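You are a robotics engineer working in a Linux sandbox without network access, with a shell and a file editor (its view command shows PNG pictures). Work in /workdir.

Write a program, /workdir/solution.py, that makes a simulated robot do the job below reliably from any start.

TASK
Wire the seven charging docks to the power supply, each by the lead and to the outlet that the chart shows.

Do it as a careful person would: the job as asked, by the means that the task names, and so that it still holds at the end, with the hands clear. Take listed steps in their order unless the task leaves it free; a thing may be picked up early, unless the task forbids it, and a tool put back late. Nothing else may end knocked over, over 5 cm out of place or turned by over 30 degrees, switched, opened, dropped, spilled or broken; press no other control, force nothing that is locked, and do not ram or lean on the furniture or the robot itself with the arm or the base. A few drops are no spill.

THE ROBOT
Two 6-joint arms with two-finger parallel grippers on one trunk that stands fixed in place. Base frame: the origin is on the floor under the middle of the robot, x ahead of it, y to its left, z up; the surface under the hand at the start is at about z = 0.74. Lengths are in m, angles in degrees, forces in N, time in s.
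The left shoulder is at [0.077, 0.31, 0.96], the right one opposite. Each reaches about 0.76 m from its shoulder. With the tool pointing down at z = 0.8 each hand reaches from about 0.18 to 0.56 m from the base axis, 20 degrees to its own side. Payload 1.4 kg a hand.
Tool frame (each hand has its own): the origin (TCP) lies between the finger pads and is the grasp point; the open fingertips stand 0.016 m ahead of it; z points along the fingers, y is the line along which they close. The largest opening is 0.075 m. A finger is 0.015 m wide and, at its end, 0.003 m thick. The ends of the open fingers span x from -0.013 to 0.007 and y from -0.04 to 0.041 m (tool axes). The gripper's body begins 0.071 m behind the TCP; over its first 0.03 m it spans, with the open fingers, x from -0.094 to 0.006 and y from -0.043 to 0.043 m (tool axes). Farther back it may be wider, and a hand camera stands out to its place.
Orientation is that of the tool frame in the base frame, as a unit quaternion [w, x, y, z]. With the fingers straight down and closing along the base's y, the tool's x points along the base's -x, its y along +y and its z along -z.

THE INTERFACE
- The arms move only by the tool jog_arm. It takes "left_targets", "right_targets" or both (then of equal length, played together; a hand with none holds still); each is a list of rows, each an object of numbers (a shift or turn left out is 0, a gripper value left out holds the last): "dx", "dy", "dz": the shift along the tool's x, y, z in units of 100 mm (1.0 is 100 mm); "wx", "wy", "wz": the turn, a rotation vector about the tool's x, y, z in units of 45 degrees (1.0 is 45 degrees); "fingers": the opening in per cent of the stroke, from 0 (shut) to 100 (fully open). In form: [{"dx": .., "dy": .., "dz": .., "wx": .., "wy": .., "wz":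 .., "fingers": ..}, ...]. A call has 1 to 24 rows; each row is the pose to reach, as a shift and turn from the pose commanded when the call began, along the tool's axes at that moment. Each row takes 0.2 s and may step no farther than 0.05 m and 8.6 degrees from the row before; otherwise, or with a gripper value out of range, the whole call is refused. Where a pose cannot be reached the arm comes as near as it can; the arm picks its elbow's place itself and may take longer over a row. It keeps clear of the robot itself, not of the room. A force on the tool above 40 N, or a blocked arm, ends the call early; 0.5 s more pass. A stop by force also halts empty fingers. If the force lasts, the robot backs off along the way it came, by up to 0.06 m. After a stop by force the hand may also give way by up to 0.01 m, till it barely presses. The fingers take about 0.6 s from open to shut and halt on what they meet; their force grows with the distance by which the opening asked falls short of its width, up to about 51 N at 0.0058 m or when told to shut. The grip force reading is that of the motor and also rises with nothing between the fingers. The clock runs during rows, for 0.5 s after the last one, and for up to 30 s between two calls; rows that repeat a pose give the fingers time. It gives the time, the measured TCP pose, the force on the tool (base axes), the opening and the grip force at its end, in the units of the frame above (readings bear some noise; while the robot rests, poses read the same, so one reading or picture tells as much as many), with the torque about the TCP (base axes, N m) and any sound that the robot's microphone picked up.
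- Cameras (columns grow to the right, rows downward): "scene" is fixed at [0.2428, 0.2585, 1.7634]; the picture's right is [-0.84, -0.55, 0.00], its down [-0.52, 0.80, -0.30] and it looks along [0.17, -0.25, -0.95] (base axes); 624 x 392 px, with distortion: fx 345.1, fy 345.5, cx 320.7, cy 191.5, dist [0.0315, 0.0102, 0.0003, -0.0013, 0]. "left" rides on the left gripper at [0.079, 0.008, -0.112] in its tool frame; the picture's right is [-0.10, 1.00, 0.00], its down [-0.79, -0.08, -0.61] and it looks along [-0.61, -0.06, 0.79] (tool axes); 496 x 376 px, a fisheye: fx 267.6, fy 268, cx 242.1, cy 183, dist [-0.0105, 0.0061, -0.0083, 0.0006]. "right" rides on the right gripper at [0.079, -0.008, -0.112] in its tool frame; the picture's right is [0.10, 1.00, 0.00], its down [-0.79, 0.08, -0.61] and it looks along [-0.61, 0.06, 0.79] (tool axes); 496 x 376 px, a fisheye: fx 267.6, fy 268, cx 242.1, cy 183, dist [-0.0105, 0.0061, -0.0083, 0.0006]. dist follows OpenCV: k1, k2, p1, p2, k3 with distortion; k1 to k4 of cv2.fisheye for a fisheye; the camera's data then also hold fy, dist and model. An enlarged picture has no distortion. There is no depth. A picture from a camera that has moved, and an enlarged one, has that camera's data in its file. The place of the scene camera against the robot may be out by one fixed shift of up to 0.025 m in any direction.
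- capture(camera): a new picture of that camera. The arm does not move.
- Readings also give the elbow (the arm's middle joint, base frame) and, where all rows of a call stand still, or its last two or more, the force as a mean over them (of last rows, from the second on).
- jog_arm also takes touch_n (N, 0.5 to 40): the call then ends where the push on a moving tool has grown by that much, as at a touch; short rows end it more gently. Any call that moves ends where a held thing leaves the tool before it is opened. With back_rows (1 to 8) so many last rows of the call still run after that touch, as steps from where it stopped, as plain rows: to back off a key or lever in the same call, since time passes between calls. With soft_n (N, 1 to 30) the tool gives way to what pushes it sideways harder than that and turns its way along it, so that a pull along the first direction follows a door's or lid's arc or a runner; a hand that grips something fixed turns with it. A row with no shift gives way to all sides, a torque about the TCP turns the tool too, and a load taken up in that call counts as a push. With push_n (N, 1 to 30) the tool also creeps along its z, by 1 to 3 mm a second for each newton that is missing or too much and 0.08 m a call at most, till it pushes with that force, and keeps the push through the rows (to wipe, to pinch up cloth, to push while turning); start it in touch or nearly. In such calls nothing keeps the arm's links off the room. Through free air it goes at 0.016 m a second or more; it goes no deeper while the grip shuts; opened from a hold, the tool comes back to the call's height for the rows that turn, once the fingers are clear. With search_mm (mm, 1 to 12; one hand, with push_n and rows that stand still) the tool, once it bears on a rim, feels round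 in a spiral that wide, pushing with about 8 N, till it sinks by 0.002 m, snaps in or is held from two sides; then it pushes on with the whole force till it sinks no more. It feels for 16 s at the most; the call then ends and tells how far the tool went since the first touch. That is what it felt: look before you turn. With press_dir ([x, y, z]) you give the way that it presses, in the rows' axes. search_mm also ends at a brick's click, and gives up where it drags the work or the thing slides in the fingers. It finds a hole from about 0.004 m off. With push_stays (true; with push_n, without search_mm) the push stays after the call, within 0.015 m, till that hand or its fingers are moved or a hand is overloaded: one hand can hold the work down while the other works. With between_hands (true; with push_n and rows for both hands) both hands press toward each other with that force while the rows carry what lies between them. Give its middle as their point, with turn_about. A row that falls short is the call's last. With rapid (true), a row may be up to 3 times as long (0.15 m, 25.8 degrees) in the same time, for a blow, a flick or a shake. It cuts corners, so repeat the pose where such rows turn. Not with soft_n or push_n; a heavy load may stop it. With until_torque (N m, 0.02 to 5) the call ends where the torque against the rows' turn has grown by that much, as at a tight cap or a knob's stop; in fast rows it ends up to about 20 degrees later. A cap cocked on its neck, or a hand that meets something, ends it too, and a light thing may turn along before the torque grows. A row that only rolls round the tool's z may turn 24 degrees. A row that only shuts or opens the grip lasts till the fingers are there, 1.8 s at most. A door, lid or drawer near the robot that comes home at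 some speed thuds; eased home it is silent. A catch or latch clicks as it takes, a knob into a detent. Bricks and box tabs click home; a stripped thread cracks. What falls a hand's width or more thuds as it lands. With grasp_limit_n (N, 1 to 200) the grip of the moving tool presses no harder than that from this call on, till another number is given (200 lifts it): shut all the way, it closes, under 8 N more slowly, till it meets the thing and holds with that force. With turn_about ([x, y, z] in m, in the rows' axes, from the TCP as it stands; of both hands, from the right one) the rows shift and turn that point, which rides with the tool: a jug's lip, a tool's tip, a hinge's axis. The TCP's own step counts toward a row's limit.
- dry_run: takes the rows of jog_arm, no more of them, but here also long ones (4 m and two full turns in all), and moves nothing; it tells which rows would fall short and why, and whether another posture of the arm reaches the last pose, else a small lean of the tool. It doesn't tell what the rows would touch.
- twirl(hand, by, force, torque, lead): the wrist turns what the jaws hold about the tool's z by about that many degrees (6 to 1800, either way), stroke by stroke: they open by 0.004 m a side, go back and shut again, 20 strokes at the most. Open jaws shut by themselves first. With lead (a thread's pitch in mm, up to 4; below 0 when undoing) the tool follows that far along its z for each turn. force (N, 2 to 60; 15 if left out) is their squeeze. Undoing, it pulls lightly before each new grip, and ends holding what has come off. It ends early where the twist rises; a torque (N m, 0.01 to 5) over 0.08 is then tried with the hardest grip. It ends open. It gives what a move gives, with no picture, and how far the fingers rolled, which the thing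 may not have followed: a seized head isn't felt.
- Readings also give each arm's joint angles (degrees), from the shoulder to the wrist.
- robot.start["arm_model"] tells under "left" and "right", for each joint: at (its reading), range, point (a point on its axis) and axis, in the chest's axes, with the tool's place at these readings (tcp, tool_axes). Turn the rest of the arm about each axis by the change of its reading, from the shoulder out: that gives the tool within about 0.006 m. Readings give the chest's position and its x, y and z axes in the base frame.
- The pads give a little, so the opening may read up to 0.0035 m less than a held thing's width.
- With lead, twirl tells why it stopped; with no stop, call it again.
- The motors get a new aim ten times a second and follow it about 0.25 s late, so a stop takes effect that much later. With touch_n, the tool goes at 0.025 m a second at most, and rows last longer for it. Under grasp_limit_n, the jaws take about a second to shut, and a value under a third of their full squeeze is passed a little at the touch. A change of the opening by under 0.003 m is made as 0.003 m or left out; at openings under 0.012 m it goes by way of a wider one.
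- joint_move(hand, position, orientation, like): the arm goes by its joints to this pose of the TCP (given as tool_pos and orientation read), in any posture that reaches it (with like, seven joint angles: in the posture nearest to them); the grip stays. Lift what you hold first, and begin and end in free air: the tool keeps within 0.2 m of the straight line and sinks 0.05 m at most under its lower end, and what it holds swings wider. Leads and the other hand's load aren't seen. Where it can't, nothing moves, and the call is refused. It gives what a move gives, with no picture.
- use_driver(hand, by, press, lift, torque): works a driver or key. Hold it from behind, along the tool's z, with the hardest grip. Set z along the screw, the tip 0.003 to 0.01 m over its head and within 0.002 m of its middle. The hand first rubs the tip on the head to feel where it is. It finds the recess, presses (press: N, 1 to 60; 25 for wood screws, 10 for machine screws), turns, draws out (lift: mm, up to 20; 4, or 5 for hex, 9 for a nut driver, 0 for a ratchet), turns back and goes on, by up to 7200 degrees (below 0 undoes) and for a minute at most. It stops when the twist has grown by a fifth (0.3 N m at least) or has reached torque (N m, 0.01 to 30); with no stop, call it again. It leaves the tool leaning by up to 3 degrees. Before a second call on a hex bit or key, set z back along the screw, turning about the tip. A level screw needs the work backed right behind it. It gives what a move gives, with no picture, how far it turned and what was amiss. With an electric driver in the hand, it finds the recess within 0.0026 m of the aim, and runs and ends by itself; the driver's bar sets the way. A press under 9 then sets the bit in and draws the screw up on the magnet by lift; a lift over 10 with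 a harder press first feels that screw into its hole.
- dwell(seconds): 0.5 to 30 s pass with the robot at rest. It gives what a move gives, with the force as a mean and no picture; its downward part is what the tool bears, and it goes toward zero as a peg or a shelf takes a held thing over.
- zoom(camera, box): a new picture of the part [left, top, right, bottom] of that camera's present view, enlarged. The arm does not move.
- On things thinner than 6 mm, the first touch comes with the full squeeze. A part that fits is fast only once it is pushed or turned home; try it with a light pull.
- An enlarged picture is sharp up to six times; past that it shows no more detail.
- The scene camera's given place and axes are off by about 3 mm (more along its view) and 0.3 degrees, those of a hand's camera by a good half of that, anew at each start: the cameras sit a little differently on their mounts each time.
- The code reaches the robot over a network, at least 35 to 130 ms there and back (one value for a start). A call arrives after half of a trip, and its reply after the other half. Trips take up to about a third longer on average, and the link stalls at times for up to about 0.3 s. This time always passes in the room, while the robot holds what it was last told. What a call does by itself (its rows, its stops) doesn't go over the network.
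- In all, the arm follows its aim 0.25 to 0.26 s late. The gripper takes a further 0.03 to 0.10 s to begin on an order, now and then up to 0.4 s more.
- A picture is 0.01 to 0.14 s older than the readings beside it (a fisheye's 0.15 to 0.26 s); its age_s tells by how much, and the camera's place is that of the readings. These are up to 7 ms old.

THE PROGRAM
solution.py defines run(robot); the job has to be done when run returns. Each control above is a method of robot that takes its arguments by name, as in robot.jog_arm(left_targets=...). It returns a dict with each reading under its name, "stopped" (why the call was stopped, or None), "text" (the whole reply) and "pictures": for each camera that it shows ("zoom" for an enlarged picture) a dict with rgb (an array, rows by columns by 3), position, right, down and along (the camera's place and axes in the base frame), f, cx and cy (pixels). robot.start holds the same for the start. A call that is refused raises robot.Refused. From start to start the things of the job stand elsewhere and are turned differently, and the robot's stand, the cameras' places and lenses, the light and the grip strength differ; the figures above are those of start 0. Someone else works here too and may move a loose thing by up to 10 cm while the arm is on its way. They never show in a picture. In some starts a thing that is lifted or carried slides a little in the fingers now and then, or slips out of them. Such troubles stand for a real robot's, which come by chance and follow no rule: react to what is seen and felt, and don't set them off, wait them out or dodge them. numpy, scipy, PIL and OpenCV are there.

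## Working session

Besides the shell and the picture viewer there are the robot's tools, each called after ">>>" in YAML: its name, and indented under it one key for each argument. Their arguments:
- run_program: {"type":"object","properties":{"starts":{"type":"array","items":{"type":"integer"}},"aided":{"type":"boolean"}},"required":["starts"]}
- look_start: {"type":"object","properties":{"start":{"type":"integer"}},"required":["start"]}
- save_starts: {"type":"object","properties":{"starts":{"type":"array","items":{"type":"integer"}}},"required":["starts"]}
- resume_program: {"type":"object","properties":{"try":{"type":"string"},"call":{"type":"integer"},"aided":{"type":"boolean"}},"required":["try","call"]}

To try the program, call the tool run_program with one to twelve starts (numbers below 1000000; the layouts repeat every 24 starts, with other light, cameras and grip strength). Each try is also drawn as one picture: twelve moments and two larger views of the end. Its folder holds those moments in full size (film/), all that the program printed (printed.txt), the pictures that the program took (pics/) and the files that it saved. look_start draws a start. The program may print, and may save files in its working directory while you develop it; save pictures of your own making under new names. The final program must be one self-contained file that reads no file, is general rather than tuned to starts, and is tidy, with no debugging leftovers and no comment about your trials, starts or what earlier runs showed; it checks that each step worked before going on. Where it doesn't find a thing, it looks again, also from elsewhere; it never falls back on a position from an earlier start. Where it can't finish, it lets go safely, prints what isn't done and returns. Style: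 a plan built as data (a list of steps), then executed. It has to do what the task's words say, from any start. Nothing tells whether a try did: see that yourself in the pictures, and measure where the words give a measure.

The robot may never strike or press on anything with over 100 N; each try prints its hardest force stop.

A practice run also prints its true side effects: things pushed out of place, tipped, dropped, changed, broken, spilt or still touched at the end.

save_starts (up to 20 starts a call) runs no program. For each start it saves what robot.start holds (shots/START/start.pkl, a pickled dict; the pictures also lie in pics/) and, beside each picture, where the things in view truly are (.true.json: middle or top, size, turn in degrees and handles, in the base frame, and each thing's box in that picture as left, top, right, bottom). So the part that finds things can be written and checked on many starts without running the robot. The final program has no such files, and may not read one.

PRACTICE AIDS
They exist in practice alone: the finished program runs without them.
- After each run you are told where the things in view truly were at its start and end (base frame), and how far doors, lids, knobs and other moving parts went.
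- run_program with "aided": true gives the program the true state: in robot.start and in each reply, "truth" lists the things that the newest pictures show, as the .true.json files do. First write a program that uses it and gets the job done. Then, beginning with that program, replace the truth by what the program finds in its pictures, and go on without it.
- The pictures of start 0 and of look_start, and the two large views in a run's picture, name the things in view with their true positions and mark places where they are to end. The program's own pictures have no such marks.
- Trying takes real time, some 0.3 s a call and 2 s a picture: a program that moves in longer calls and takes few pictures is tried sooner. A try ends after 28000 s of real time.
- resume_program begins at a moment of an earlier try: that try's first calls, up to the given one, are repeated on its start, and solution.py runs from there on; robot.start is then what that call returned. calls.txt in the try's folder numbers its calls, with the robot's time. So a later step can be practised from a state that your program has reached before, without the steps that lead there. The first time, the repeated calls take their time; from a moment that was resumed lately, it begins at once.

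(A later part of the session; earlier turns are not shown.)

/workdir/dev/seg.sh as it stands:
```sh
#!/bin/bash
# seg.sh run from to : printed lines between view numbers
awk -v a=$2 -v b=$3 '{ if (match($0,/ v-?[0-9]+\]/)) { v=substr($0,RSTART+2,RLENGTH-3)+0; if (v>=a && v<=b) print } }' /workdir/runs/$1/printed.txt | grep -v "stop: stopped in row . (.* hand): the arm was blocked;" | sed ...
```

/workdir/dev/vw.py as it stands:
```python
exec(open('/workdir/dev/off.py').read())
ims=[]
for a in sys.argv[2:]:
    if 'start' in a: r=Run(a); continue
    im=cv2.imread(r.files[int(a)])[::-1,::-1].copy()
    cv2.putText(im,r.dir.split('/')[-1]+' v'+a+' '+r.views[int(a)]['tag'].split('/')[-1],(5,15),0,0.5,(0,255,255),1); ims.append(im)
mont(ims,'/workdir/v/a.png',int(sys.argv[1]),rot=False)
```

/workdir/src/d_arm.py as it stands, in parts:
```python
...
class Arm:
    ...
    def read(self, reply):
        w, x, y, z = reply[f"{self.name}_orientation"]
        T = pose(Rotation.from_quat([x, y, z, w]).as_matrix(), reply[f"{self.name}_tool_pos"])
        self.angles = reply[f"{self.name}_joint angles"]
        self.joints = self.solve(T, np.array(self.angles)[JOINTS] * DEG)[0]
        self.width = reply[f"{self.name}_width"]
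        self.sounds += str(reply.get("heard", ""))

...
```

```bash
cd /workdir; dev/sum.sh 021
```

```text
## 021_start48 MODE B
 back:blue@19 back:yellow@20+put o1@25~. radio@31~. back:blue@37 back:yellow@38 o2@39. torch@45. back:blue@51 back:yellow@52 o4@53. scanner@59~. back:purple@65+put+put+put o6@78. pager@84. o5@90+put. battery@100+put. o7@110. mister@116. o3@122. scrubber@128. check_all:@134
## 021_start49 MODE B
 back:blue@15+put+put back:yellow@24+put o1@29+put~. radio@39~. back:blue@45 back:yellow@46 o2@47. torch@53+put. back:blue@63 back:yellow@64 o4@65. scanner@72. back:purple@78+put+put o6@87. pager@93. o5@99. battery@105. o7@111. mister@117. o3@123. scrubber@129[v135 no hand can get at blue] scrubber@135. check_all:@141
## 021_start50 MODE B
 back:blue@19 back:yellow@20+put o1@25~. radio@31. back:blue@37 back:yellow@38 o2@39.. torch@46. back:blue@52 back:yellow@53 o4@54. scanner@60~. back:purple@66+DRAW+put o6@71. pager@77. o5@83+tug. battery@92. o7@98. mister@104. o3@110+tug. scrubber@119+tug. check_all:@128
## 021_start51 MODE B
 back:blue@19+put+tug back:yellow@27+put+put+put+put o1@43~. radio@49~. back:blue@55 back:yellow@56+put+put o2@65. torch@71. back:blue@77 back:yellow@78 o4@79. scanner@85~. back:purple@91+put o6@96. pager@102. o5@108. battery@114. o7@120+put. mister@130. o3@137. scrubber@143.....[v153 blue does not go into scrubber dock] scrubber@153. check_all:@160 reseat:o6 np.float6@164 reseat:o6 np.float6@170
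## 021_start52 MODE B
 back:blue@19+put+put+put back:yellow@32+put o1@37~. radio@43~. back:blue@49 back:yellow@50 o2@51. torch@57. back:blue@63 back:yellow@64 o4@65. scanner@71~. back:purple@77+put o6@82. pager@88. o5@94. battery@100. o7@106. mister@112. o3@118. scrubber@124. check_all:@130
## 021_start53 MODE B
 back:blue@19+put+put back:yellow@28 o1@29+put~. radio@39~. back:blue@45 back:yellow@46 o2@47. torch@53. back:blue@59 back:yellow@60 o4@61. scanner@67~. back:purple@73+put o6@78. pager@84+put. o5@94. battery@100. o7@106. mister@112. o3@118.[v125 blue has shifted in fingers] o3@125.. scrubber@133. check_all:@145
## 021_start54 MODE B
 back:blue@19+put back:yellow@24+put o1@29~. radio@35~. back:blue@41 back:yellow@42 o2@43.. torch@50. back:blue@56 back:yellow@57 o4@58. scanner@64. back:purple@71+DRAW+put+put o6@80. pager@86. o5@92. battery@98+put. o7@108. mister@114. o3@120. scrubber@126. check_all:@132
## 021_start55 MODE B
 back:blue@19 back:yellow@20+put+put+put o1@33~. radio@39~. back:blue@45 back:yellow@46 o2@47. torch@53. back:blue@59+put[v63 blue lead is snagged] back:blue@63 back:yellow@64[v68 yellow sits badly in fingers] back:yellow@68+tug+tug+tug o4@78. scanner@84. back:purple@90+put o6@95. pager@101. o5@107. battery@113. o7@119+put+put~. mister@133. o3@139+put+DRAW+put+tug. scrubber@159+tug. check_all:@168 reseat:o1 np.float6@172
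## 021_start56 MODE B
 back:blue@19+put+put back:yellow@28+put o1@33~. radio@39~. back:blue@45+tug+put back:yellow@53 o2@54. torch@60. back:blue@66 back:yellow@67 o4@68. scanner@74~. back:purple@80+put+put o6@89. pager@95. o5@101. battery@107. o7@113+tug. mister@122. o3@128. scrubber@134+tug[v137 blue cable is no longer where it was] scrubber@137+tug[v140 blue lead is snagged] scrubber@140+tug[v143 blue cable is no longer where it was] scrubber@143+tug[v146 blue cable is no longer where it was] scrubber@146+tug[v149 blue lead is snagged]
  not done: connect scrubber dock - the blue lead is snagged check_all:@149 scrubber@153+put[v161 blue is no longer where it was] scrubber@161[v164 blue is no longer where it was] reseat:o1 np.float6@168 scrubber@170+put. reseat:scanner np.f@184
## 021_start57 MODE B
 back:blue@16+put back:yellow@21 o1@22~. radio@28~. back:blue@34+tug+put+put+put back:yellow@49 o2@50. torch@56+put+put. back:blue@70 back:yellow@71 o4@72. scanner@78~. back:purple@84+put o6@89. pager@95. o5@101. battery@107. o7@113. mister@119. o3@125. scrubber@131+tug. check_all:@140
## 021_start58 MODE B
 back:blue@19+put back:yellow@24 o1@25~.. radio@32. back:blue@38 back:yellow@39 o2@40. torch@46. back:blue@52 back:yellow@53 o4@54. scanner@60~. back:purple@66+put+put o6@75. pager@81+put[v85 left arm was stopped on its way] pager@85[v85 left arm was stopped on its way] pager@85[v85 left arm was stopped on its way] pager@85[v85 left arm was stopped on its way] pager@85[v85 left arm was stopped on its way]
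  not done: connect pager dock - the left arm was stopped on its way o5@85[v85 left arm was stopped on its way] o5@85[v85 left arm was stopped on its way] o5@85[v85 left arm was stopped on its way] o5@85[v85 left arm was stopped on its way] o5@85[v85 left arm was stopped on its way]
  not done: connect outlet 5 - the left arm was stopped on its way battery@85[v85 left arm was stopped on its way] battery@85[v85 left arm was stopped on its way] battery@85[v85 left arm was stopped on its way] battery@85[v85 left arm was stopped on its way] battery@85[v85 left arm was stopped on its way]
  not done: connect battery dock - the left arm was stopped on its way o7@85[v85 left arm was stopped on its way] o7@85[v85 left arm was stopped on its way] o7@85[v85 left arm was stopped on its way] o7@85[v85 left arm was stopped on its way] o7@85[v85 left arm was stopped on its way]
  not done: connect outlet 7 - the left arm was stopped on its way mister@85[v85 left arm was stopped on its way] mister@85[v85 left arm was stopped on its way] mister@85[v85 left arm was stopped on its way] mister@85[v85 left arm was stopped on its way] mister@85[v85 left arm was stopped on its way]
  not done: connect mister dock - the left arm was stopped on its way o3@85[v85 left arm was stopped on its way] o3@85[v85 left arm was stopped on its way] o3@85[v85 left arm was stopped on its way] o3@85[v85 left arm was stopped on its way] o3@85[v85 left arm was stopped on its way]
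  not done: connect outlet 3 - the left arm was stopped on its way scrubber@85[v85 left arm was stopped on its way] scrubber@85[v85 left arm was stopped on its way] scrubber@85[v85 left arm was stopped on its way] scrubber@85[v85 left arm was stopped on its way] scrubber@85[v85 left arm was stopped on its way]
  not done: connect scrubber dock - the left arm was stopped on its way check_all:@85 o3@89~. o5@95. o7@101~. scrubber@107. mister@113+tug[v116 yellow cable is no longer where it was] mister@116[v119 fingers missed yellow] battery@119. pager@125+tug+tug[v131 fingers missed orange cable] pager@131. reseat:o5 np.flo
## 021_start91 MODE B
 back:blue@19+put+put back:yellow@28+put+put o1@37~. radio@43~. back:blue@49+put+put+put+DRAW+put back:yellow@65 o2@66. torch@72. back:blue@78+tug+put back:yellow@86 o4@87. scanner@93~. back:purple@99+put o6@104. pager@110. o5@116+DRAW. battery@122. o7@128+tug~. mister@137~. o3@143+DRAW. scrubber@149[v153 fingers missed blue] scrubber@153+put. check_all:@163
```

```bash
cd /workdir; dev/seg.sh 021_start58 81 85 260 | head -40; echo ...;  dev/seg.sh 021_start58 85 90 260 | tail -22; python3 - <<'P'
import pickle
L=pickle.load(open('runs/021_start58/log.pkl','rb'))
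import re
t=open('runs/021_start58/printed.txt').read()
c=int(re.search(r'\[c(\d+) v85\] TROUBLE',t).group(1))
for i in range(c-6,c+5):
    n,k,r,_=L['calls'][i]
    print(i,n,str(k)[:150]); print('   ',r.get('stopped'),r.get('left_tool_pos'),r.get('left_joint angles'),r.get('right_tool_pos'), r['text'][:100].replace('\n',' '))
P
```

```text
[c370 v81] held (10.9 0.7 -12.0 h-0.2 p0.8) 0.74 heel [-8.19 -0.72 -4.78] expected [-8.46 -0.69 -4.77] w 0.0134
[c370 v81] socket True [ 0. -0.58 -0.42] tip [-12.67 0.4 1.56] bias [ 0.02 0. -0.37 0.1 0.07 -0.13] elbow 117
[c376 v81] near [-3.67 -0.12 0.15]
[c377 v81] poke [ 4.6 0.03 -0.43]
[c378 v81] push (4, 4) [5.92 0.74 0.17] 0.0134 
[c379 v81] push (8, 11, 11) [9.6 1.12 1.1 ] 0.0134 
[c380 v81] push (11, 15, 18, 20, 20) [10.74 0.36 0.82] 0.0134 
[c382 v81] push (12, 18, 23, 26, 26) [16.45 0.18 2.06] 0.0134 snap
[c386 v81] ===== connect ('pager dock',)
[c388 v82] survey right -158 orange(-170.4 -131.7 -19.4 h-93.7 p-5.7)
[c390 v83] crossing 0
[c390 v83] choice move left 0.22 (-168.7 -129.8 -19.3 h-95.6 p1.7) 1 place (-168.7 -129.8 -19.3 h-95.6 p1.7) hold (11.2 0.0 -12.2 h0.0 p-6.0)
[c395 v84] hover (-167.2 -137.0 -15.6 h-96.2 p1.2) 1.00 (-166.9 -134.9 -14.6 h-96.3 p0.1) 1.00 (-166.5 -131.4 -10.5 h-96.9 p2.9) 0.30 (-167.0 -136.0 -15.1 h-96.3 p0.5) 1.00
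[c399 v84] down 1.1 [-0.06 0.41 1.15]
[c400 v84] grip 0.0134
[c402 v85] held (13.6 1.6 -12.7 h0.2 p-3.9) 0.67 heel [-10.45 -1.51 -4.92] expected [-8.3 0. -4.91] w 0.0134
[c402 v85] fit False draped False
[c402 v85] put orange (-125.0 -50.0 -17.5 h0.0 p0.0)
[c403 v85] haul (-127.9 -53.4 25.8 h-0.6 p4.0) strain 0.7 0.0134
[c404 v85] haul (-126.5 -52.6 -1.2 h-0.0 p3.8) strain 0.4 0.0134
[c409 v85] stop: out of reach, approached as far as the arm can: row 2 (row 2: the arm would meet the other arm; short by 0.011 m and 0.0 degrees)
[c409 v85] TROUBLE the left arm was stopped on its way
[c411 v85] stop: out of reach, approached as far as the arm can: row 2 (row 2: the arm would meet the other arm; short by 0.009 m and 1.0 degrees)
[c411 v85] ===== connect ('pager dock',)
[c411 v85] settle refused it found no way there; nothing moved
[c412 v85] stop: out of reach, approached as far as the arm can: row 1 (row 1: the arm would meet the other arm; short by 0.017 m and 2.0 degrees)
[c412 v85] TROUBLE the left arm was stopped on its way
[c414 v85] stop: out of reach, approached as far as the arm can: row 1 (row 1: the arm would meet the other arm; short by 0.005 m and 2.0 degrees)
[c414 v85] ===== connect ('pager dock',)
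[c414 v85] settle refused it found no way there; nothing moved
[c415 v85] stop: out of reach, approached as far as the arm can: row 1 (row 1: the arm would meet the other arm; short by 0.015 m and 2.0 degrees)
[c415 v85] TROUBLE the left arm was stopped on its way
[c415 v85] settle refused it found no way there; nothing moved
[c416 v85] stop: out of reach, approached as far as the arm can: row 1 (row 1: the arm would meet the other arm; short by 0.004 m and 2.0 degrees)
[c416 v85] ===== connect ('pager dock',)
[c416 v85] settle refused it found no way there; nothing moved
[c417 v85] stop: out of reach, approached as far as the arm can: row 1 (row 1: the arm would meet the other arm; short by 0.016 m and 2.0 degrees)
[c417 v85] TROUBLE the left arm was stopped on its way
[c417 v85] settle refused it found no way there; nothing moved
[c418 v85] stop: out of reach, approached as far as the arm can: row 1 (row 1: the arm would meet the other arm; short by 0.004 m and 2.0 degrees)
...
[c474 v85] settle refused it found no way there; nothing moved
[c475 v85] stop: out of reach, approached as far as the arm can: row 1 (row 1: the arm would meet the other arm; short by 0.017 m and 2.0 degrees)
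[c475 v85] TROUBLE the left arm was stopped on its way
[c475 v85] settle refused it found no way there; nothing moved
[c476 v85] stop: out of reach, approached as far as the arm can: row 1 (row 1: the arm would meet the other arm; short by 0.004 m and 2.0 degrees)
[c476 v85] ===== connect ('scrubber dock',)
[c476 v85] settle refused it found no way there; nothing moved
[c477 v85] stop: out of reach, approached as far as the arm can: row 1 (row 1: the arm would meet the other arm; short by 0.018 m and 2.0 degrees)
[c477 v85] TROUBLE the left arm was stopped on its way
[c477 v85] settle refused it found no way there; nothing moved
[c478 v85] stop: out of reach, approached as far as the arm can: row 1 (row 1: the arm would meet the other arm; short by 0.005 m and 2.0 degrees)
[c478 v85] ===== connect ('scrubber dock',)
[c478 v85] settle refused it found no way there; nothing moved
[c479 v85] stop: out of reach, approached as far as the arm can: row 1 (row 1: the arm would meet the other arm; short by 0.018 m and 2.0 degrees)
[c479 v85] TROUBLE the left arm was stopped on its way
[c479 v85] settle refused it found no way there; nothing moved
[c480 v85] stop: out of reach, approached as far as the arm can: row 1 (row 1: the arm would meet the other arm; short by 0.004 m and 2.0 degrees)
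[c480 v85] ===== check_all ()
[c480 v85] settle refused it found no way there; nothing moved
[c491 v89] shortfalls {'battery dock': [], 'outlet 1': [0.0, 0.2], 'outlet 2': [-0.0, -0.1], 'outlet 4': [-0.2, 0.0], 'outlet 5': [], 'outlet 6': [-0.1, -0.1], 'pager dock': [], 'radio dock': [-0.3, 0.1], 'scanner dock': [0.1, 0.0], 'torch dock': [0.3]} {'outl
[c491 v89] ===== connect ('outlet 3',)
[c493 v90] survey right 160 blue(-143.1 147.6 -19.2 h1.8 p-5.7) blue(-136.0 176.2 -18.5 h-0.8 p-3.3)
403 jog_arm {'left_targets': [{'dx': 0.10932240052764497, 'dy': 0.05824427270974236, 'dz': 0.19470704972652852, 'wx': -0.011022041527449903, 'wy': 0.0010353448513
    None [0.3509, -0.1847, 0.7812] [64.4, 65.0, 0.0, 52.7, 42.9, 121.1, 61.6] [0.2845, -0.3264, 1.0101] time_s: 661.3 left_tool_pos: [0.3509, -0.1847, 0.7812] left_orientation: [0.309, -0.022, 0.951, -0.0
404 jog_arm {'left_targets': [{'dx': -0.0691463483999688, 'dy': -0.07229175834466584, 'dz': -0.058011263114067235, 'wx': 0.025994049985621725, 'wy': 0.00640792482
    None [0.3492, -0.1847, 0.7685] [64.6, 66.9, 0.0, 51.7, 42.9, 121.1, 61.5] [0.2846, -0.3264, 1.0102] time_s: 662.9 left_tool_pos: [0.3492, -0.1847, 0.7685] left_orientation: [0.306, -0.018, 0.952, -0.0
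405 jog_arm {'left_targets': [{'dx': -0.06552134753584071, 'dy': 0.01798443746702294, 'dz': -0.06034567291403059, 'wx': 0.007920626266144253, 'wy': 0.001216555302
    None [0.35, -0.1846, 0.7684] [64.5, 67.0, 0.0, 51.5, 42.9, 121.1, 61.5] [0.2846, -0.3264, 1.0103] time_s: 664.0 left_tool_pos: [0.35, -0.1846, 0.7684] left_orientation: [0.306, -0.019, 0.952, -0.019
406 jog_arm {'left_targets': [{'fingers': 29.333333333333332}, {'fingers': 29.333333333333332}]}
    None [0.3499, -0.1847, 0.7684] [64.5, 67.0, 0.0, 51.5, 42.9, 121.1, 61.5] [0.2847, -0.3265, 1.0103] time_s: 665.2 left_tool_pos: [0.3499, -0.1847, 0.7684] left_orientation: [0.306, -0.019, 0.952, -0.0
407 jog_arm {'left_targets': [{'dx': -0.0646952508644183, 'dy': 0.027121189646404087, 'dz': -0.16503534318328017, 'wx': -0.018122851193379502, 'wy': -0.0142071649
    None [0.3425, -0.1858, 0.8039] [65.3, 63.8, 0.0, 49.6, 48.6, 121.5, 62.7] [0.2848, -0.3265, 1.0105] time_s: 667.3 left_tool_pos: [0.3425, -0.1858, 0.8039] left_orientation: [0.307, -0.021, 0.951, -0.0
408 jog_arm {'left_targets': [{'dx': -0.22623865733154558, 'dy': 0.022145137897826572, 'dz': -0.18016245072506987, 'wx': -0.00928433080687387, 'wy': 0.00974509637
    None [0.348, -0.1879, 0.8554] [64.9, 61.3, 0.0, 42.9, 56.2, 121.5, 62.5] [0.2848, -0.3265, 1.0105] time_s: 668.4 left_tool_pos: [0.348, -0.1879, 0.8554] left_orientation: [0.312, -0.027, 0.949, -0.02
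409 joint_move {'hand': 'left', 'position': [0.3479997230866393, -0.18789989382097488, 0.8554002722099744], 'orientation': [0.3120758442385839, -0.027006379233524468
    None [0.3456, -0.1836, 0.8541] [64.9, 61.3, 0.0, 42.9, 57.4, 121.4, 62.5] [0.285, -0.3265, 1.0107] time_s: 669.3 left_tool_pos: [0.3456, -0.1836, 0.8541] left_orientation: [0.308, -0.023, 0.951, -0.0
410 jog_arm {'left_targets': [{'dx': -0.05103433778509192, 'dy': 0.025739715371105865, 'dz': -0.06458593774068433, 'wx': -0.029231820076185855, 'wy': 0.0072978217
    None [0.3472, -0.1864, 0.8647] [64.9, 61.4, 0.0, 40.6, 58.9, 121.4, 62.5] [0.285, -0.3266, 1.0107] time_s: 670.4 left_tool_pos: [0.3472, -0.1864, 0.8647] left_orientation: [0.31, -0.026, 0.95, -0.026
411 jog_arm {'left_targets': [{'dx': -0.13151314210291032, 'dy': 0.04880544716043017, 'dz': -0.10745098393180941, 'wx': -0.03521234008715959, 'wy': 0.006967721966
    None [0.3469, -0.1855, 0.8644] [64.9, 61.4, 0.0, 40.6, 59.1, 121.4, 62.5] [0.2851, -0.3266, 1.0108] time_s: 671.4 left_tool_pos: [0.3469, -0.1855, 0.8644] left_orientation: [0.31, -0.025, 0.95, -0.024
412 joint_move {'hand': 'left', 'position': [0.3468993388443407, -0.1854991305693327, 0.8644000943216369], 'orientation': [0.3100310468555068, -0.02500284267761529, 
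    None [0.3464, -0.1866, 0.866] [64.9, 61.4, 0.0, 40.3, 59.3, 121.4, 62.5] [0.2851, -0.3266, 1.0108] time_s: 672.3 left_tool_pos: [0.3464, -0.1866, 0.866] left_orientation: [0.31, -0.025, 0.95, -0.025]
413 jog_arm {'left_targets': [{'dx': -0.023042694181650836, 'dy': 0.029028890607750435, 'dz': -0.0278184220640032, 'wx': -0.029211017110478642, 'wy': 0.0073395872
    None [0.3463, -0.1866, 0.866] [64.9, 61.4, 0.0, 40.3, 59.3, 121.4, 62.5] [0.2851, -0.3266, 1.0109] time_s: 673.1 left_tool_pos: [0.3463, -0.1866, 0.866] left_orientation: [0.31, -0.025, 0.95, -0.025]
```

```bash
cd /workdir; dev/seg.sh 021_start56 45 53 200 | grep -v "haul\|hover\|down"; echo; dev/seg.sh 021_start56 128 172 200 | grep -v "push\|hover\|near\|poke" | head -120;  python3 dev/vw.py 3 021_start56 19 45 53 129 135 136 138 139 141
```

```text
[c174 v45] held (13.2 0.7 -11.0 h0.1 p2.0) 0.63 heel [-10.58 -0.7 -5.45] expected [-10.77 -0.52 -5.71] w 0.0135
[c174 v45] socket True [-0. 1.7 -0.73] tip [-13.34 -2.45 0.27] bias [ 0.09 0.16 -0.67 0.1 0.24 0.1 ] elbow 78
[c178 v45] near [-4.21 -0.26 0.28]
[c179 v45] poke [ 4.4 0.15 -0.08]
[c180 v45] push (4, 4) [7.12 1.37 1.17] 0.0135 
[c181 v45] push (8, 11, 11) [11.28 3.2 2.79] 0.0135 
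[c182 v45] push (11, 15, 18, 20, 20) [15.33 0.61 1.82] 0.0135 snap
[c186 v45] ===== move_back ('blue',)
[c188 v46] survey left 194 blue(-71.8 106.2 -18.9 h-36.2 p-6.2)
[c192 v47] crossing 0
[c192 v47] crossing 109
[c192 v47] choice tug right 0.28 (-81.5 95.0 -18.6 h-30.3 p-0.6) 2 place (-124.3 120.0 -22.7 h-30.3 p0.0) hold (5.7 0.0 -9.4 h0.0 p27.0)
[c192 v47] tug blue (-155.0 130.0 -17.5 h-30.0 p0.0)
[c195 v48] cable 0.0 0.82
[c204 v48] grip 0.0018
[c213 v49] survey left 156 blue(-147.2 107.4 -19.5 h-37.0 p-6.5) blue(-70.0 113.0 -19.0 h-39.9 p-5.7)
[c216 v50] crossing 118
[c216 v50] choice move right 0.69 (-70.0 114.8 -18.3 h-40.8 p-1.5) 1 place (-70.0 114.8 -18.3 h-40.8 p-1.5) hold (1.0 0.0 -14.5 h0.0 p0.0)
[c228 v51] grip 0.0132
[c230 v52] held (-0.1 1.4 -16.5 h-0.7 p-3.4) 0.85 heel [ 2.95 -1.39 -0.2 ] expected [2.27 0. 0.72] w 0.0132
[c230 v52] fit False draped False
[c230 v52] put blue (-140.0 140.0 -17.5 h0.0 p0.0)
[c240 v53] survey left 124 blue(-149.6 116.7 -19.4 h-79.5 p1.0) blue(-137.5 138.9 -18.9 h-39.5 p-3.4)
[c240 v53] ===== move_back ('yellow',)

[c648 v128] held (10.0 0.9 -11.3 h0.2 p2.2) 0.76 heel [-7.36 -0.84 -5.3 ] expected [-7.36 -0.78 -5.4 ] w 0.0135
[c648 v128] socket True [ 0. -0.47 -0.1 ] tip [-13.34 0.07 -0.03] bias [-0.09 0.02 -0.43 0.01 0.14 0.12] elbow 100
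[c657 v128] ===== connect ('outlet 3',)
[c659 v129] survey right 127 blue(-151.0 117.6 -19.2 h-79.5 p-0.1) blue(-138.4 139.6 -18.7 h-40.6 p-3.2)
[c661 v130] crossing 0
[c661 v130] crossing 0
[c661 v130] choice insert left 0.02 (-147.4 116.2 -19.7 h-79.6 p-1.5) 2 place (-147.4 116.2 -19.7 h-79.6 p-1.5) hold (11.0 0.0 -11.0 h0.0 p0.0)
[c669 v131] down 1.9 [ 1.97 -2.3 1.92]
[c670 v131] grip 0.0135
[c672 v132] held (7.4 0.7 -12.4 h0.7 p1.5) 0.7 heel [-4.76 -0.62 -4.36] expected [-5.66 0. -4.28] w 0.0135
[c672 v132] fit True draped False
[c673 v132] haul (-152.2 162.1 81.3 h-79.8 p-0.2) strain 0.1 0.0135
[c674 v132] haul (-118.2 121.1 79.0 h-53.6 p-1.0) strain 0.2 0.0135
[c675 v132] haul (-85.1 78.9 81.6 h-27.2 p-1.2) strain 0.4 0.0135
[c676 v132] haul (-54.1 40.1 82.1 h-0.5 p-1.4) strain 0.5 0.0135
[c677 v132] haul (-52.3 39.2 43.1 h-0.7 p-1.5) strain 0.2 0.0135
[c678 v132] haul (-53.8 38.4 1.3 h-0.4 p-1.6) strain 0.4 0.0135
[c681 v134] held (7.0 0.7 -12.1 h0.0 p1.4) 0.72 heel [-4.35 -0.74 -4.63] expected [-4.76 -0.62 -4.36] w 0.0135
[c681 v134] socket True [0. 1.28 0.88] tip [-12.11 -1.78 1.13] bias [-0.11 0.08 -0.2 -0.29 -0.1 -0.03] elbow 64
[c694 v134] ===== connect ('scrubber dock',)
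[c697 v135] survey right 140 blue(-34.8 78.8 -17.7 h-3.9 p-0.0)
[c699 v136] crossing 45
[c699 v136] choice tug right 0.66 (-34.8 78.8 -17.7 h-3.9 p-0.0) 0 place (-59.5 42.3 -22.7 h144.1 p0.0) hold (5.7 0.0 -9.4 h0.0 p27.0)
[c699 v136] tug blue (-140.0 80.0 -17.5 h0.0 p0.0)
[c703 v137] cable 0.0 0.0
[c703 v137] TROUBLE the blue cable is no longer where it was
[c707 v137] ===== connect ('scrubber dock',)
[c710 v138] survey right 109 blue(-32.8 78.5 -17.0 h6.7 p1.7)
[c712 v139] crossing 124
[c712 v139] choice tug right 0.77 (-29.1 77.9 -17.2 h14.4 p0.0) 1 place (-94.0 131.9 -22.7 h-56.1 p0.0) hold (5.7 0.0 -9.4 h0.0 p27.0)
[c712 v139] tug blue (-110.0 40.0 -17.5 h0.0 p0.0)
[c715 v140] cable -5.0 0.45
[c723 v140] down 9.0 [5.15 2.69 8.08]
[c724 v140] grip 0.0033
[c725 v140] haul (-101.2 151.3 -8.3 h-57.4 p-24.9) strain 0.9 0.003
[c726 v140] haul (-121.3 100.3 -2.2 h-28.5 p-25.9) strain 0.9 0.003
[c727 v140] haul (-134.3 48.1 8.2 h0.9 p-24.6) strain 3.0 0.003
[c728 v140] haul (-147.5 62.3 -6.8 h1.1 p-18.0) strain 8.4 0.003
[c729 v140] TROUBLE the blue lead is snagged
[c734 v140] ===== connect ('scrubber dock',)
[c736 v141] survey right 90 blue(-21.3 87.0 -18.2 h48.7 p-2.3)
[c738 v142] crossing 79
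[c738 v142] choice tug right 0.52 (-21.3 87.0 -18.2 h48.7 p-2.3) 0 place (-125.3 99.0 -22.7 h-53.3 p0.0) hold (5.7 0.0 -9.4 h0.0 p27.0)
[c738 v142] tug blue (-155.0 30.0 -17.5 h60.0 p0.0)
[c741 v143] cable 1.0 0.27
[c741 v143] TROUBLE the blue cable is no longer where it was
[c745 v143] ===== connect ('scrubber dock',)
[c747 v144] survey right 63 blue(-16.3 89.3 -18.2 h49.3 p-1.6)
[c749 v145] crossing 84
[c749 v145] choice tug right 0.70 (-16.3 89.3 -18.2 h49.3 p-1.6) 0 place (-69.6 70.5 -22.7 h-32.0 p0.0) hold (5.7 0.0 -9.4 h0.0 p27.0)
[c749 v145] tug blue (-155.0 40.0 -17.5 h60.0 p0.0)
[c752 v146] cable -2.5 0.34
[c752 v146] TROUBLE the blue cable is no longer where it was
[c756 v146] ===== connect ('scrubber dock',)
[c758 v147] survey right 65 blue(-19.9 92.3 -17.9 h50.0 p-1.5)
[c760 v148] crossing 80
[c760 v148] choice tug right 0.70 (-19.9 92.3 -17.9 h50.0 p-1.5) 0 place (-124.7 99.1 -22.7 h-50.0 p0.0) hold (7.3 0.0 -9.9 h0.0 p10.0)
[c760 v148] tug blue (-140.0 40.0 -17.5 h60.0 p0.0)
[c763 v149] cable 9.0 0.51
[c768 v149] down 10.1 [2.52 2.74 9.03]
[c769 v149] grip 0.0018
[c770 v149] haul (-130.4 117.0 -3.0 h-51.1 p-7.4) strain 1.1 0.0018
[c771 v149] haul (-142.9 80.3 -0.3 h-13.7 p-9.4) strain 0.4 0.0018
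[c772 v149] haul (-150.8 37.0 5.8 h23.2 p-9.4) strain 0.5 0.0018
[c773 v149] haul (-152.4 1.0 15.5 h60.0 p-6.4) strain 3.3 0.0018
[c774 v149] haul (-156.6 -29.0 -5.5 h60.8 p-3.0) strain 8.0 0.0018
[c775 v149] TROUBLE the blue lead is snagged
[c780 v149] ===== check_all ()
[c790 v153] shortfalls {'battery dock': [-0.0, -0.1], 'mister dock': [-0.3, 0.0], 'outlet 1': [0.3, 0.6], 'outlet 2': [-1.1, -0.7], 'outlet 3': [-0.0, 0.2], 'outlet 4': [0.5, 0.9], 'outlet 5': [-0.5, 
[c790 v153] ===== connect ('scrubber dock',)
[c792 v154] survey right 40
[c794 v155] survey right 40 blue(-22.3 166.0 -19.5 h85.8 p-5.3)
[c796 v156] crossing 70
[c796 v156] choice move right 0.58 (-25.6 173.0 -19.0 h91.2 p1.4) 1 place (-25.6 173.0 -19.0 h91.2 p1.4) hold (0.5 0.0 -11.0 h0.0 p8.0)
[c807 v157] down 2.0 [ 1.75 -0.28 1.72]
[c808 v157] grip 0.0135
[c810 v158] held (-0.5 0.9 -13.5 h0.3 p7.6) 0.64 heel [ 2.87 -0.87 -3.76] expected [ 1.41 0. -4.05] w 0.0135
[c810 v158] fit False draped False
[c810 v158] put blue (-95.0 140.0 -17.5 h0.0 p0.0)
[c811 v158] haul (-39.7 149.8 6.5 h93.0 p-5.7) strain 1.9 0.0135
[c812 v158] haul (-79.5 137.3 30.4 h-0.8 p-6.9) strain 0.1 0.0135
[c813 v158] haul (-82.4 138.9 1.3 h-0.8 p-7.4) strain 0.3 0.0135
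[c820 v159] survey right 90 blue(-113.0 140.6 -19.6 h145.6 p1.0)
[c822 v160] crossing 49
[c822 v160] choice insert right 0.33 (-114.5 139.6 -19.5 h144.9 p0.9) 1 place (-114.5 139.6 -19.5 h144.9 p0.9) hold (9.0 0.0 -14.5 h0.0 p0.0)
[c826 v161] TROUBLE the blue plug is no longer where it was
[c827 v161] ===== connect ('scrubber dock',)
[c830 v162] survey right 90 blue(-109.9 147.4 -19.7 h142.8 p-2.1)
[c832 v163] crossing 54
[c832 v163] choice insert right 0.34 (-110.0 144.9 -19.4 h143.8 p0.7) 1 place (-110.0 144.9 -19.4 h143.8 p0.7) hold (9.0 0.0 -14.5 h0.0 p0.0)
[c836 v164] TROUBLE the blue plug is no longer where it was
[c851 v168] shortfalls {'battery dock': [-0.0, -0.1], 'mister dock': [-0.1, 0.0], 'outlet 1': [1.8, 1.3], 'outlet 2': [-0.2, -0.7], 'outlet 3': [0.1, 0.2], 'outlet 4': [0.5, 0.8], 'outlet 5': [-0.5, -
[c851 v168] ===== reseat ('outlet 1', np.float64(0.0015707791767530649))
[c861 v170] down 1.0 [-0.04 -0.2 1.05]
[c862 v170] grip 0.0135
[c871 v170] stop: stopped in row 10 (left hand): the force on the tool passed its limit at 40 N (the readings are from after the stop); the commanded pose is now the measured one
[c875 v170] ===== connect ('scrubber dock',)
[c879 v171] survey right 94 blue(-106.2 156.5 -19.6 h137.9 p-4.4)
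[c881 v172] crossing 0
[c881 v172] choice insert right 0.05 (-105.5 152.1 -19.5 h141.4 p0.3) 1 place (-105.5 152.1 -19.5 h141.4 p0.3) hold (9.0 0.0 -14.5 h0.0 p0.0)
```

View /workdir/v/a.png

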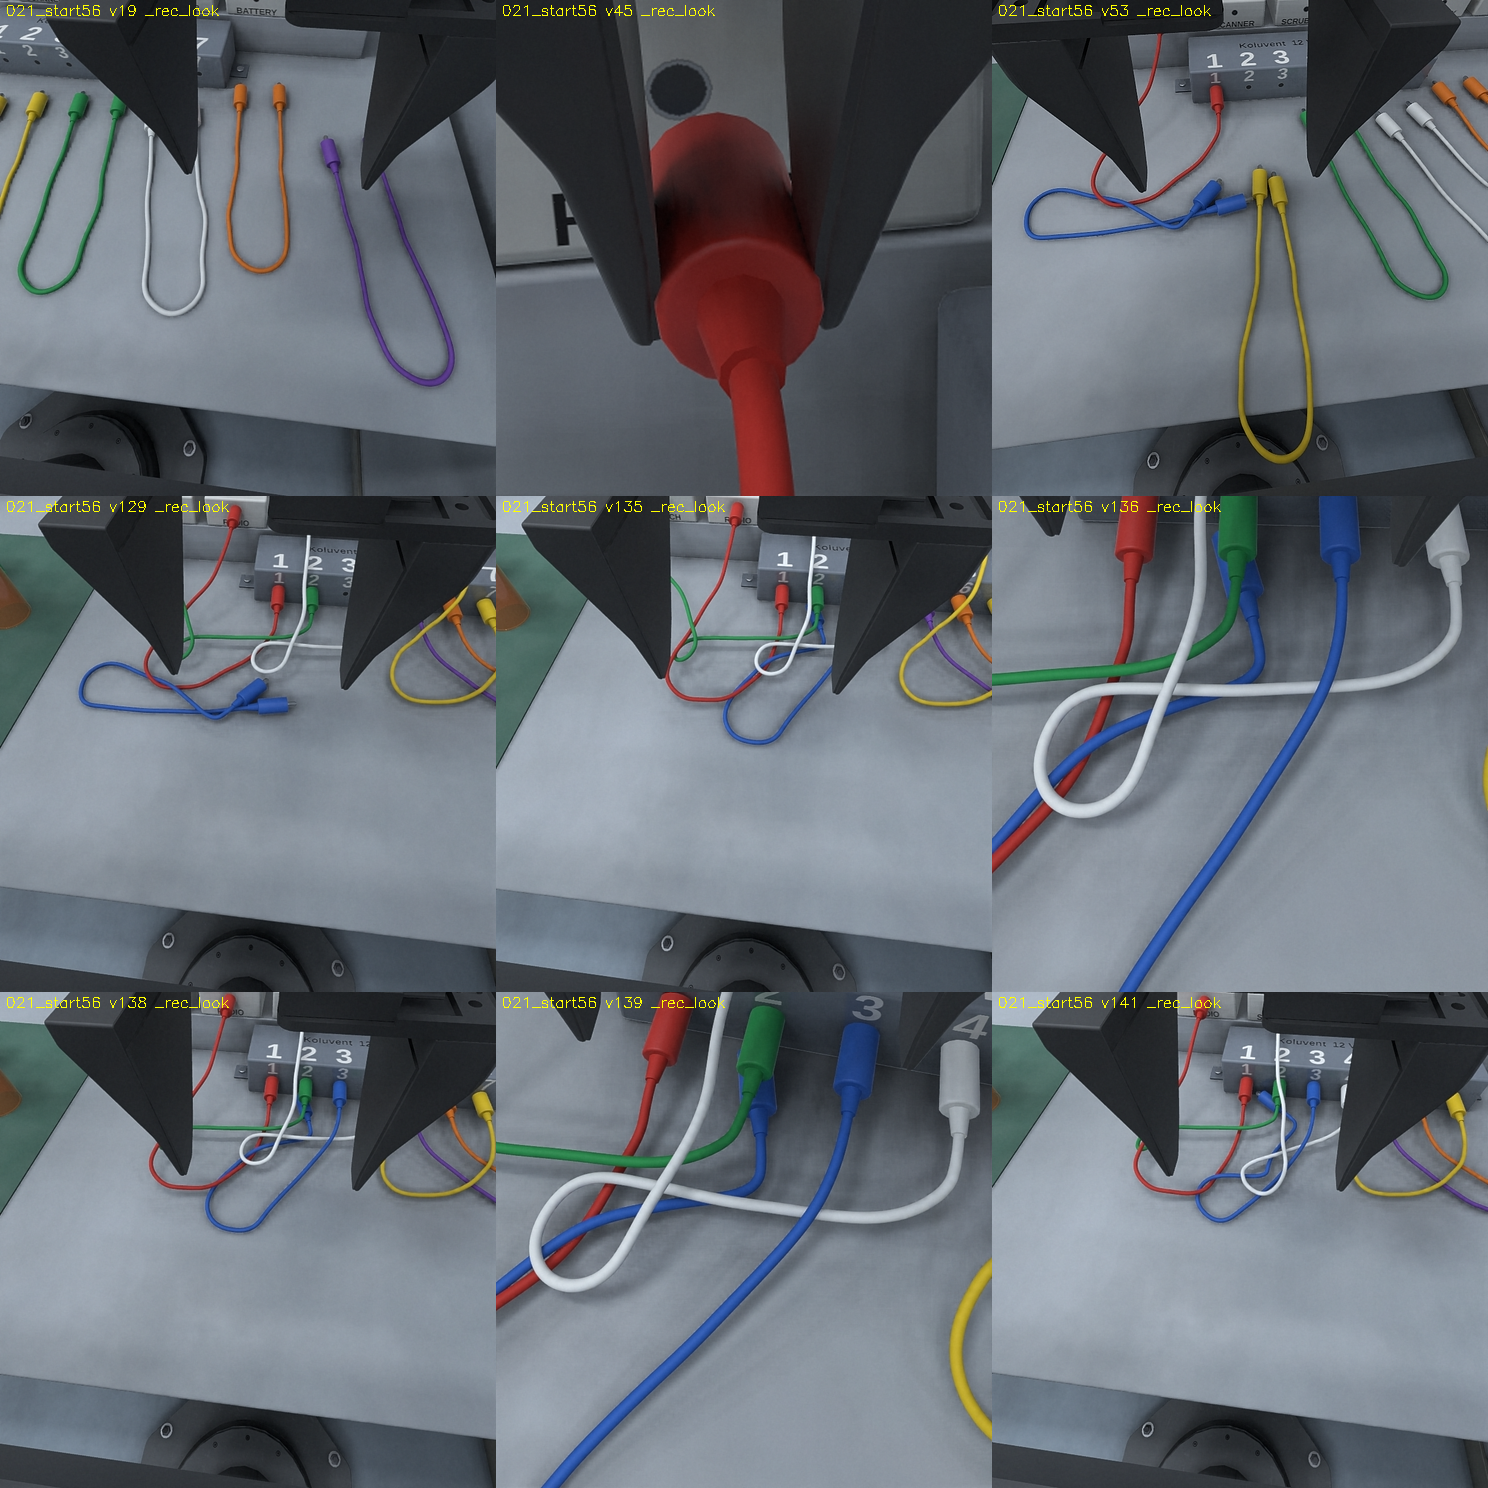

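```bash
cd /workdir; dev/seg.sh 021_start50 26 31 200 | grep -v "haul\|hover"; echo; dev/seg.sh 021_start51 97 102 200 | grep -v "haul\|hover"; echo;  dev/seg.sh 021_start51 144 160 200 | grep -v "haul\|hover"; python3 dev/vw.py 4 021_start50 37 51 111 130 021_start51 109 121 148 149 150 151 152 163
```

```text
[c74 v26] survey left 275 red(-32.2 315.8 -19.1 h20.4 p-7.3) red(-14.8 273.1 -19.0 h19.0 p-7.2)
[c76 v27] crossing 0
[c76 v27] crossing 0
[c76 v27] choice insert left 0.00 (-12.8 279.0 -20.0 h22.6 p-2.3) 2 place (-12.8 279.0 -20.0 h22.6 p-2.3) hold (11.0 0.0 -11.0 h0.0 p0.0)
[c85 v28] down 2.2 [ 1.71 0.01 -0.06]
[c86 v28] grip 0.0134
[c88 v29] held (8.6 2.3 -9.8 h-0.6 p2.0) 0.74 heel [-6.01 -2.31 -6.81] expected [-6.61 0. -5.93] w 0.0134
[c88 v29] fit True draped False
[c88 v29] swing
[c98 v31] held (7.4 2.2 -9.3 h-0.2 p1.4) 0.7 heel [-4.77 -2.2 -7.43] expected [-6.01 -2.31 -6.81] w 0.0134
[c98 v31] socket True [ 0. 1.93 -0.38] tip [-12.64 -3.08 1.67] bias [-0.07 -0.19 0.16 -0.42 0. 0.01] elbow 86
[c102 v31] near [-6.36 -0.31 -0.48]
[c103 v31] poke [ 3.71 -0.35 -0.37]
[c104 v31] push (4, 4) [ 6.78 -0.26 1.48] 0.0134 
[c105 v31] push (8, 11, 11) [11.11 1.14 2.66] 0.0134 
[c106 v31] stop: stopped in row 5 (left hand): the arm was blocked (hand on something outside); the commanded pose is now the measured one
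[c106 v31] push (11, 15, 18, 20, 20) [14.04 0.18 1.87] 0.0134 snap
[c110 v31] ===== connect ('radio dock',)

[c457 v97] survey right -248 orange(14.0 -225.6 -19.0 h19.9 p-7.8) orange(31.6 -268.4 -18.8 h19.0 p-7.5)
[c459 v98] crossing 0
[c459 v98] crossing 0
[c459 v98] choice insert right 0.00 (14.5 -223.3 -17.3 h23.1 p-1.6) 2 place (14.5 -223.3 -17.3 h23.1 p-1.6) hold (11.0 0.0 -11.0 h0.0 p0.0)
[c466 v99] down -0.0 [-2.2 -0.05 -0.02]
[c467 v99] grip 0.0133
[c469 v100] held (13.7 -2.1 -10.5 h0.1 p2.5) 0.7 heel [-11.11 2.08 -5.87] expected [-9.88 0. -6.08] w 0.0137
[c469 v100] fit True draped False
[c478 v102] held (13.9 -2.0 -10.7 h0.2 p2.7) 0.69 heel [-11.35 2.03 -5.6 ] expected [-11.11 2.08 -5.87] w 0.0137
[c478 v102] socket True [ 0. -0.77 0.21] tip [-11.46 2.03 0.47] bias [ 0.08 0.09 -0.56 0.09 0.16 -0.04] elbow 106
[c482 v102] near [-6.94 -0.34 -0.5 ]
[c483 v102] poke [ 4.48 -0.15 -0.52]
[c484 v102] push (4, 4) [ 6.37 -0.32 0.57] 0.0137 
[c485 v102] push (8, 11, 11) [10.66 -0.43 1.44] 0.0137 
[c486 v102] push (11, 15, 18, 20, 20) [11.2 0.17 0.93] 0.0137 
[c488 v102] push (12, 18, 23, 26, 26) [17.03 -0.25 2.06] 0.0137 snap
[c492 v102] ===== connect ('pager dock',)

[c720 v144] survey left 211 blue(-129.5 216.9 -19.9 h59.3 p4.6)
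[c722 v145] crossing 0
[c722 v145] choice insert right 0.01 (-125.8 216.6 -19.9 h56.8 p-1.9) 1 place (-125.8 216.6 -19.9 h56.8 p-1.9) hold (11.2 0.0 -12.2 h0.0 p-6.0)
[c732 v146] down 0.0 [-1.59 -1.98 0.02]
[c733 v146] grip 0.0137
[c735 v147] held (15.7 -2.1 -12.2 h0.2 p-3.4) 0.74 heel [-12.63 2.12 -5.43] expected [-10.13 0. -5.39] w 0.0137
[c735 v147] fit True draped False
[c744 v149] held (16.4 -2.0 -12.6 h0.2 p-2.9) 0.72 heel [-13.34 2.08 -5. ] expected [-12.63 2.12 -5.43] w 0.0137
[c744 v149] socket True [-0. -0.13 1.36] tip [-11.46 -0.09 -1.34] bias [-0.05 -0.27 0. -0.39 0.06 0.02] elbow 73
[c749 v149] near [-6.51 0.15 -0.13]
[c750 v149] poke [7.17 0.4 0.48]
[c751 v149] push (4, 4) [9.6 0.08 5.51] 0.0137 
[c752 v149] push (0, 0) [-11.22 -6.38 -16.09] 0.0137 
[c754 v150] held (16.5 -2.1 -12.6 h0.1 p-3.1) 0.72 heel [-13.42 2.1 -4.94] expected [-12.63 2.12 -5.43] w 0.0137
[c754 v150] socket True [ 0. -0.29 -0.47] tip [-13.74 -0.54 -0.23] bias [-0.04 -0.03 -0.43 -0.04 0.07 -0.08] elbow 73
[c757 v150] near [-4.34 0.33 0.21]
[c758 v150] poke [ 4.71 -1.84 -0.56]
[c759 v150] push (4, 4) [ 9.46 -2.4 3.86] 0.0137 
[c760 v150] push (8, 11, 11) [11.69 -3.1 4.46] 0.0137 
[c761 v150] push (11, 15, 18, 20, 20) [14.55 -4.56 5.86] 0.0137 
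[c762 v150] push (0, 0) [-3.16 -1.83 -4.44] 0.0137 
[c764 v151] held (16.5 -2.1 -12.7 h0.0 p-3.1) 0.72 heel [-13.42 2.11 -4.94] expected [-12.63 2.12 -5.43] w 0.0137
[c764 v151] socket True [ 0. -0.56 2.48] tip [-14.54 -1.62 -3.88] bias [-0.01 -0.15 -0.19 -0.06 0.09 -0.04] elbow 73
[c769 v151] near [-4.41 0.12 0.24]
[c770 v151] poke [6.91 0.28 0.55]
[c771 v151] push (4, 4) [9.64 0.71 6.19] 0.0137 
[c772 v151] push (0, 0) [-10.82 -3.95 -12.75] 0.0137 
[c774 v152] held (16.3 -2.1 -12.5 h0.0 p-3.0) 0.7 heel [-13.28 2.08 -5.02] expected [-12.63 2.12 -5.43] w 0.0137
[c774 v152] socket True [-0. 1.14 0.2 ] tip [-13.38 -1.11 0.3 ] bias [ 0.02 -0.15 -0.08 -0.14 0.09 -0.05] elbow 73
[c778 v152] near [-5.37 -0.29 -0.44]
[c779 v152] poke [8.43 1. 1.24]
[c780 v152] push (4, 4) [ 9.44 -0.17 5.99] 0.0137 
[c781 v152] push (0, 0) [ -8.88 -4.34 -12.6 ] 0.0137 
[c783 v153] held (16.4 -2.1 -12.5 h-0.0 p-3.0) 0.72 heel [-13.3 2.08 -5.01] expected [-12.63 2.12 -5.43] w 0.0137
[c783 v153] socket True [ 0. -2.25 0.23] tip [-12.95 1.58 0.11] bias [-0.03 -0.01 -0.4 -0.03 0.14 -0.16] elbow 73
[c789 v153] near [-4.8 -0.17 -0.36]
[c790 v153] poke [ 8.05 -1.86 1.06]
[c791 v153] push (4, 4) [ 9.64 -2.31 2.61] 0.0137 
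[c792 v153] push (8, 11, 11) [11.7 -3.35 3.81] 0.0137 
[c793 v153] push (11, 15, 18, 20, 20) [14.53 -4.52 4.61] 0.0137 
[c794 v153] push (12, 18, 23, 26, 26) [ 9.87 -2.58 3.3 ] 0.0137 
[c796 v153] push (0, 0) [-10.27 -7.92 -14.12] 0.0137 
[c797 v153] TROUBLE the blue plug does not go into scrubber dock
[c802 v153] ===== connect ('scrubber dock',)
[c806 v154] shortfalls {'outlet 1': [0.1], 'outlet 2': [-0.0], 'outlet 3': [-0.0], 'outlet 4': [-0.0], 'outlet 5': [-0.0], 'radio dock': [-0.4], 'scanner dock': [0.2], 'scrubber dock': []} {'scrubber 
[c809 v155] survey right 0 blue(-94.9 -35.8 -19.5 h-53.2 p-5.7)
[c811 v156] crossing 0
[c811 v156] choice insert right 0.02 (-93.5 -36.7 -19.0 h-54.2 p-3.4) 1 place (-93.5 -36.7 -19.0 h-54.2 p-3.4) hold (11.2 0.0 -12.2 h0.0 p-6.0)
[c817 v157] down 0.4 [-0.06 0.67 0.35]
[c818 v157] grip 0.0137
[c820 v158] held (10.0 -2.2 -12.1 h0.5 p-5.8) 0.78 heel [-6.66 2.23 -5.43] expected [-8.67 0. -5.37] w 0.0137
[c820 v158] fit True draped False
[c827 v160] held (9.3 -2.2 -11.8 h0.2 p-6.3) 0.74 heel [-5.87 2.24 -5.72] expected [-6.66 2.23 -5.43] w 0.0137
[c827 v160] socket False [ 0. 0. -0.6] tip [-11.89 -0.47 3.21] bias [-0.07 -0. -0.53 -0.13 0.13 0.05] elbow 75
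[c830 v160] near [-5.34 0.44 0.24]
[c831 v160] poke [5.78 0.12 0.79]
[c832 v160] push (4, 4) [ 7.47 -0.47 2.24] 0.0137 
[c833 v160] push (8, 11, 11) [11.46 -1.38 2.98] 0.0137 
[c834 v160] push (11, 15, 18, 20, 20) [12.33 -0.46 2.34] 0.0137 
[c836 v160] push (12, 18, 23, 26, 26) [16.61 -0.63 2.44] 0.0137 snap
[c840 v160] ===== check_all ()
```

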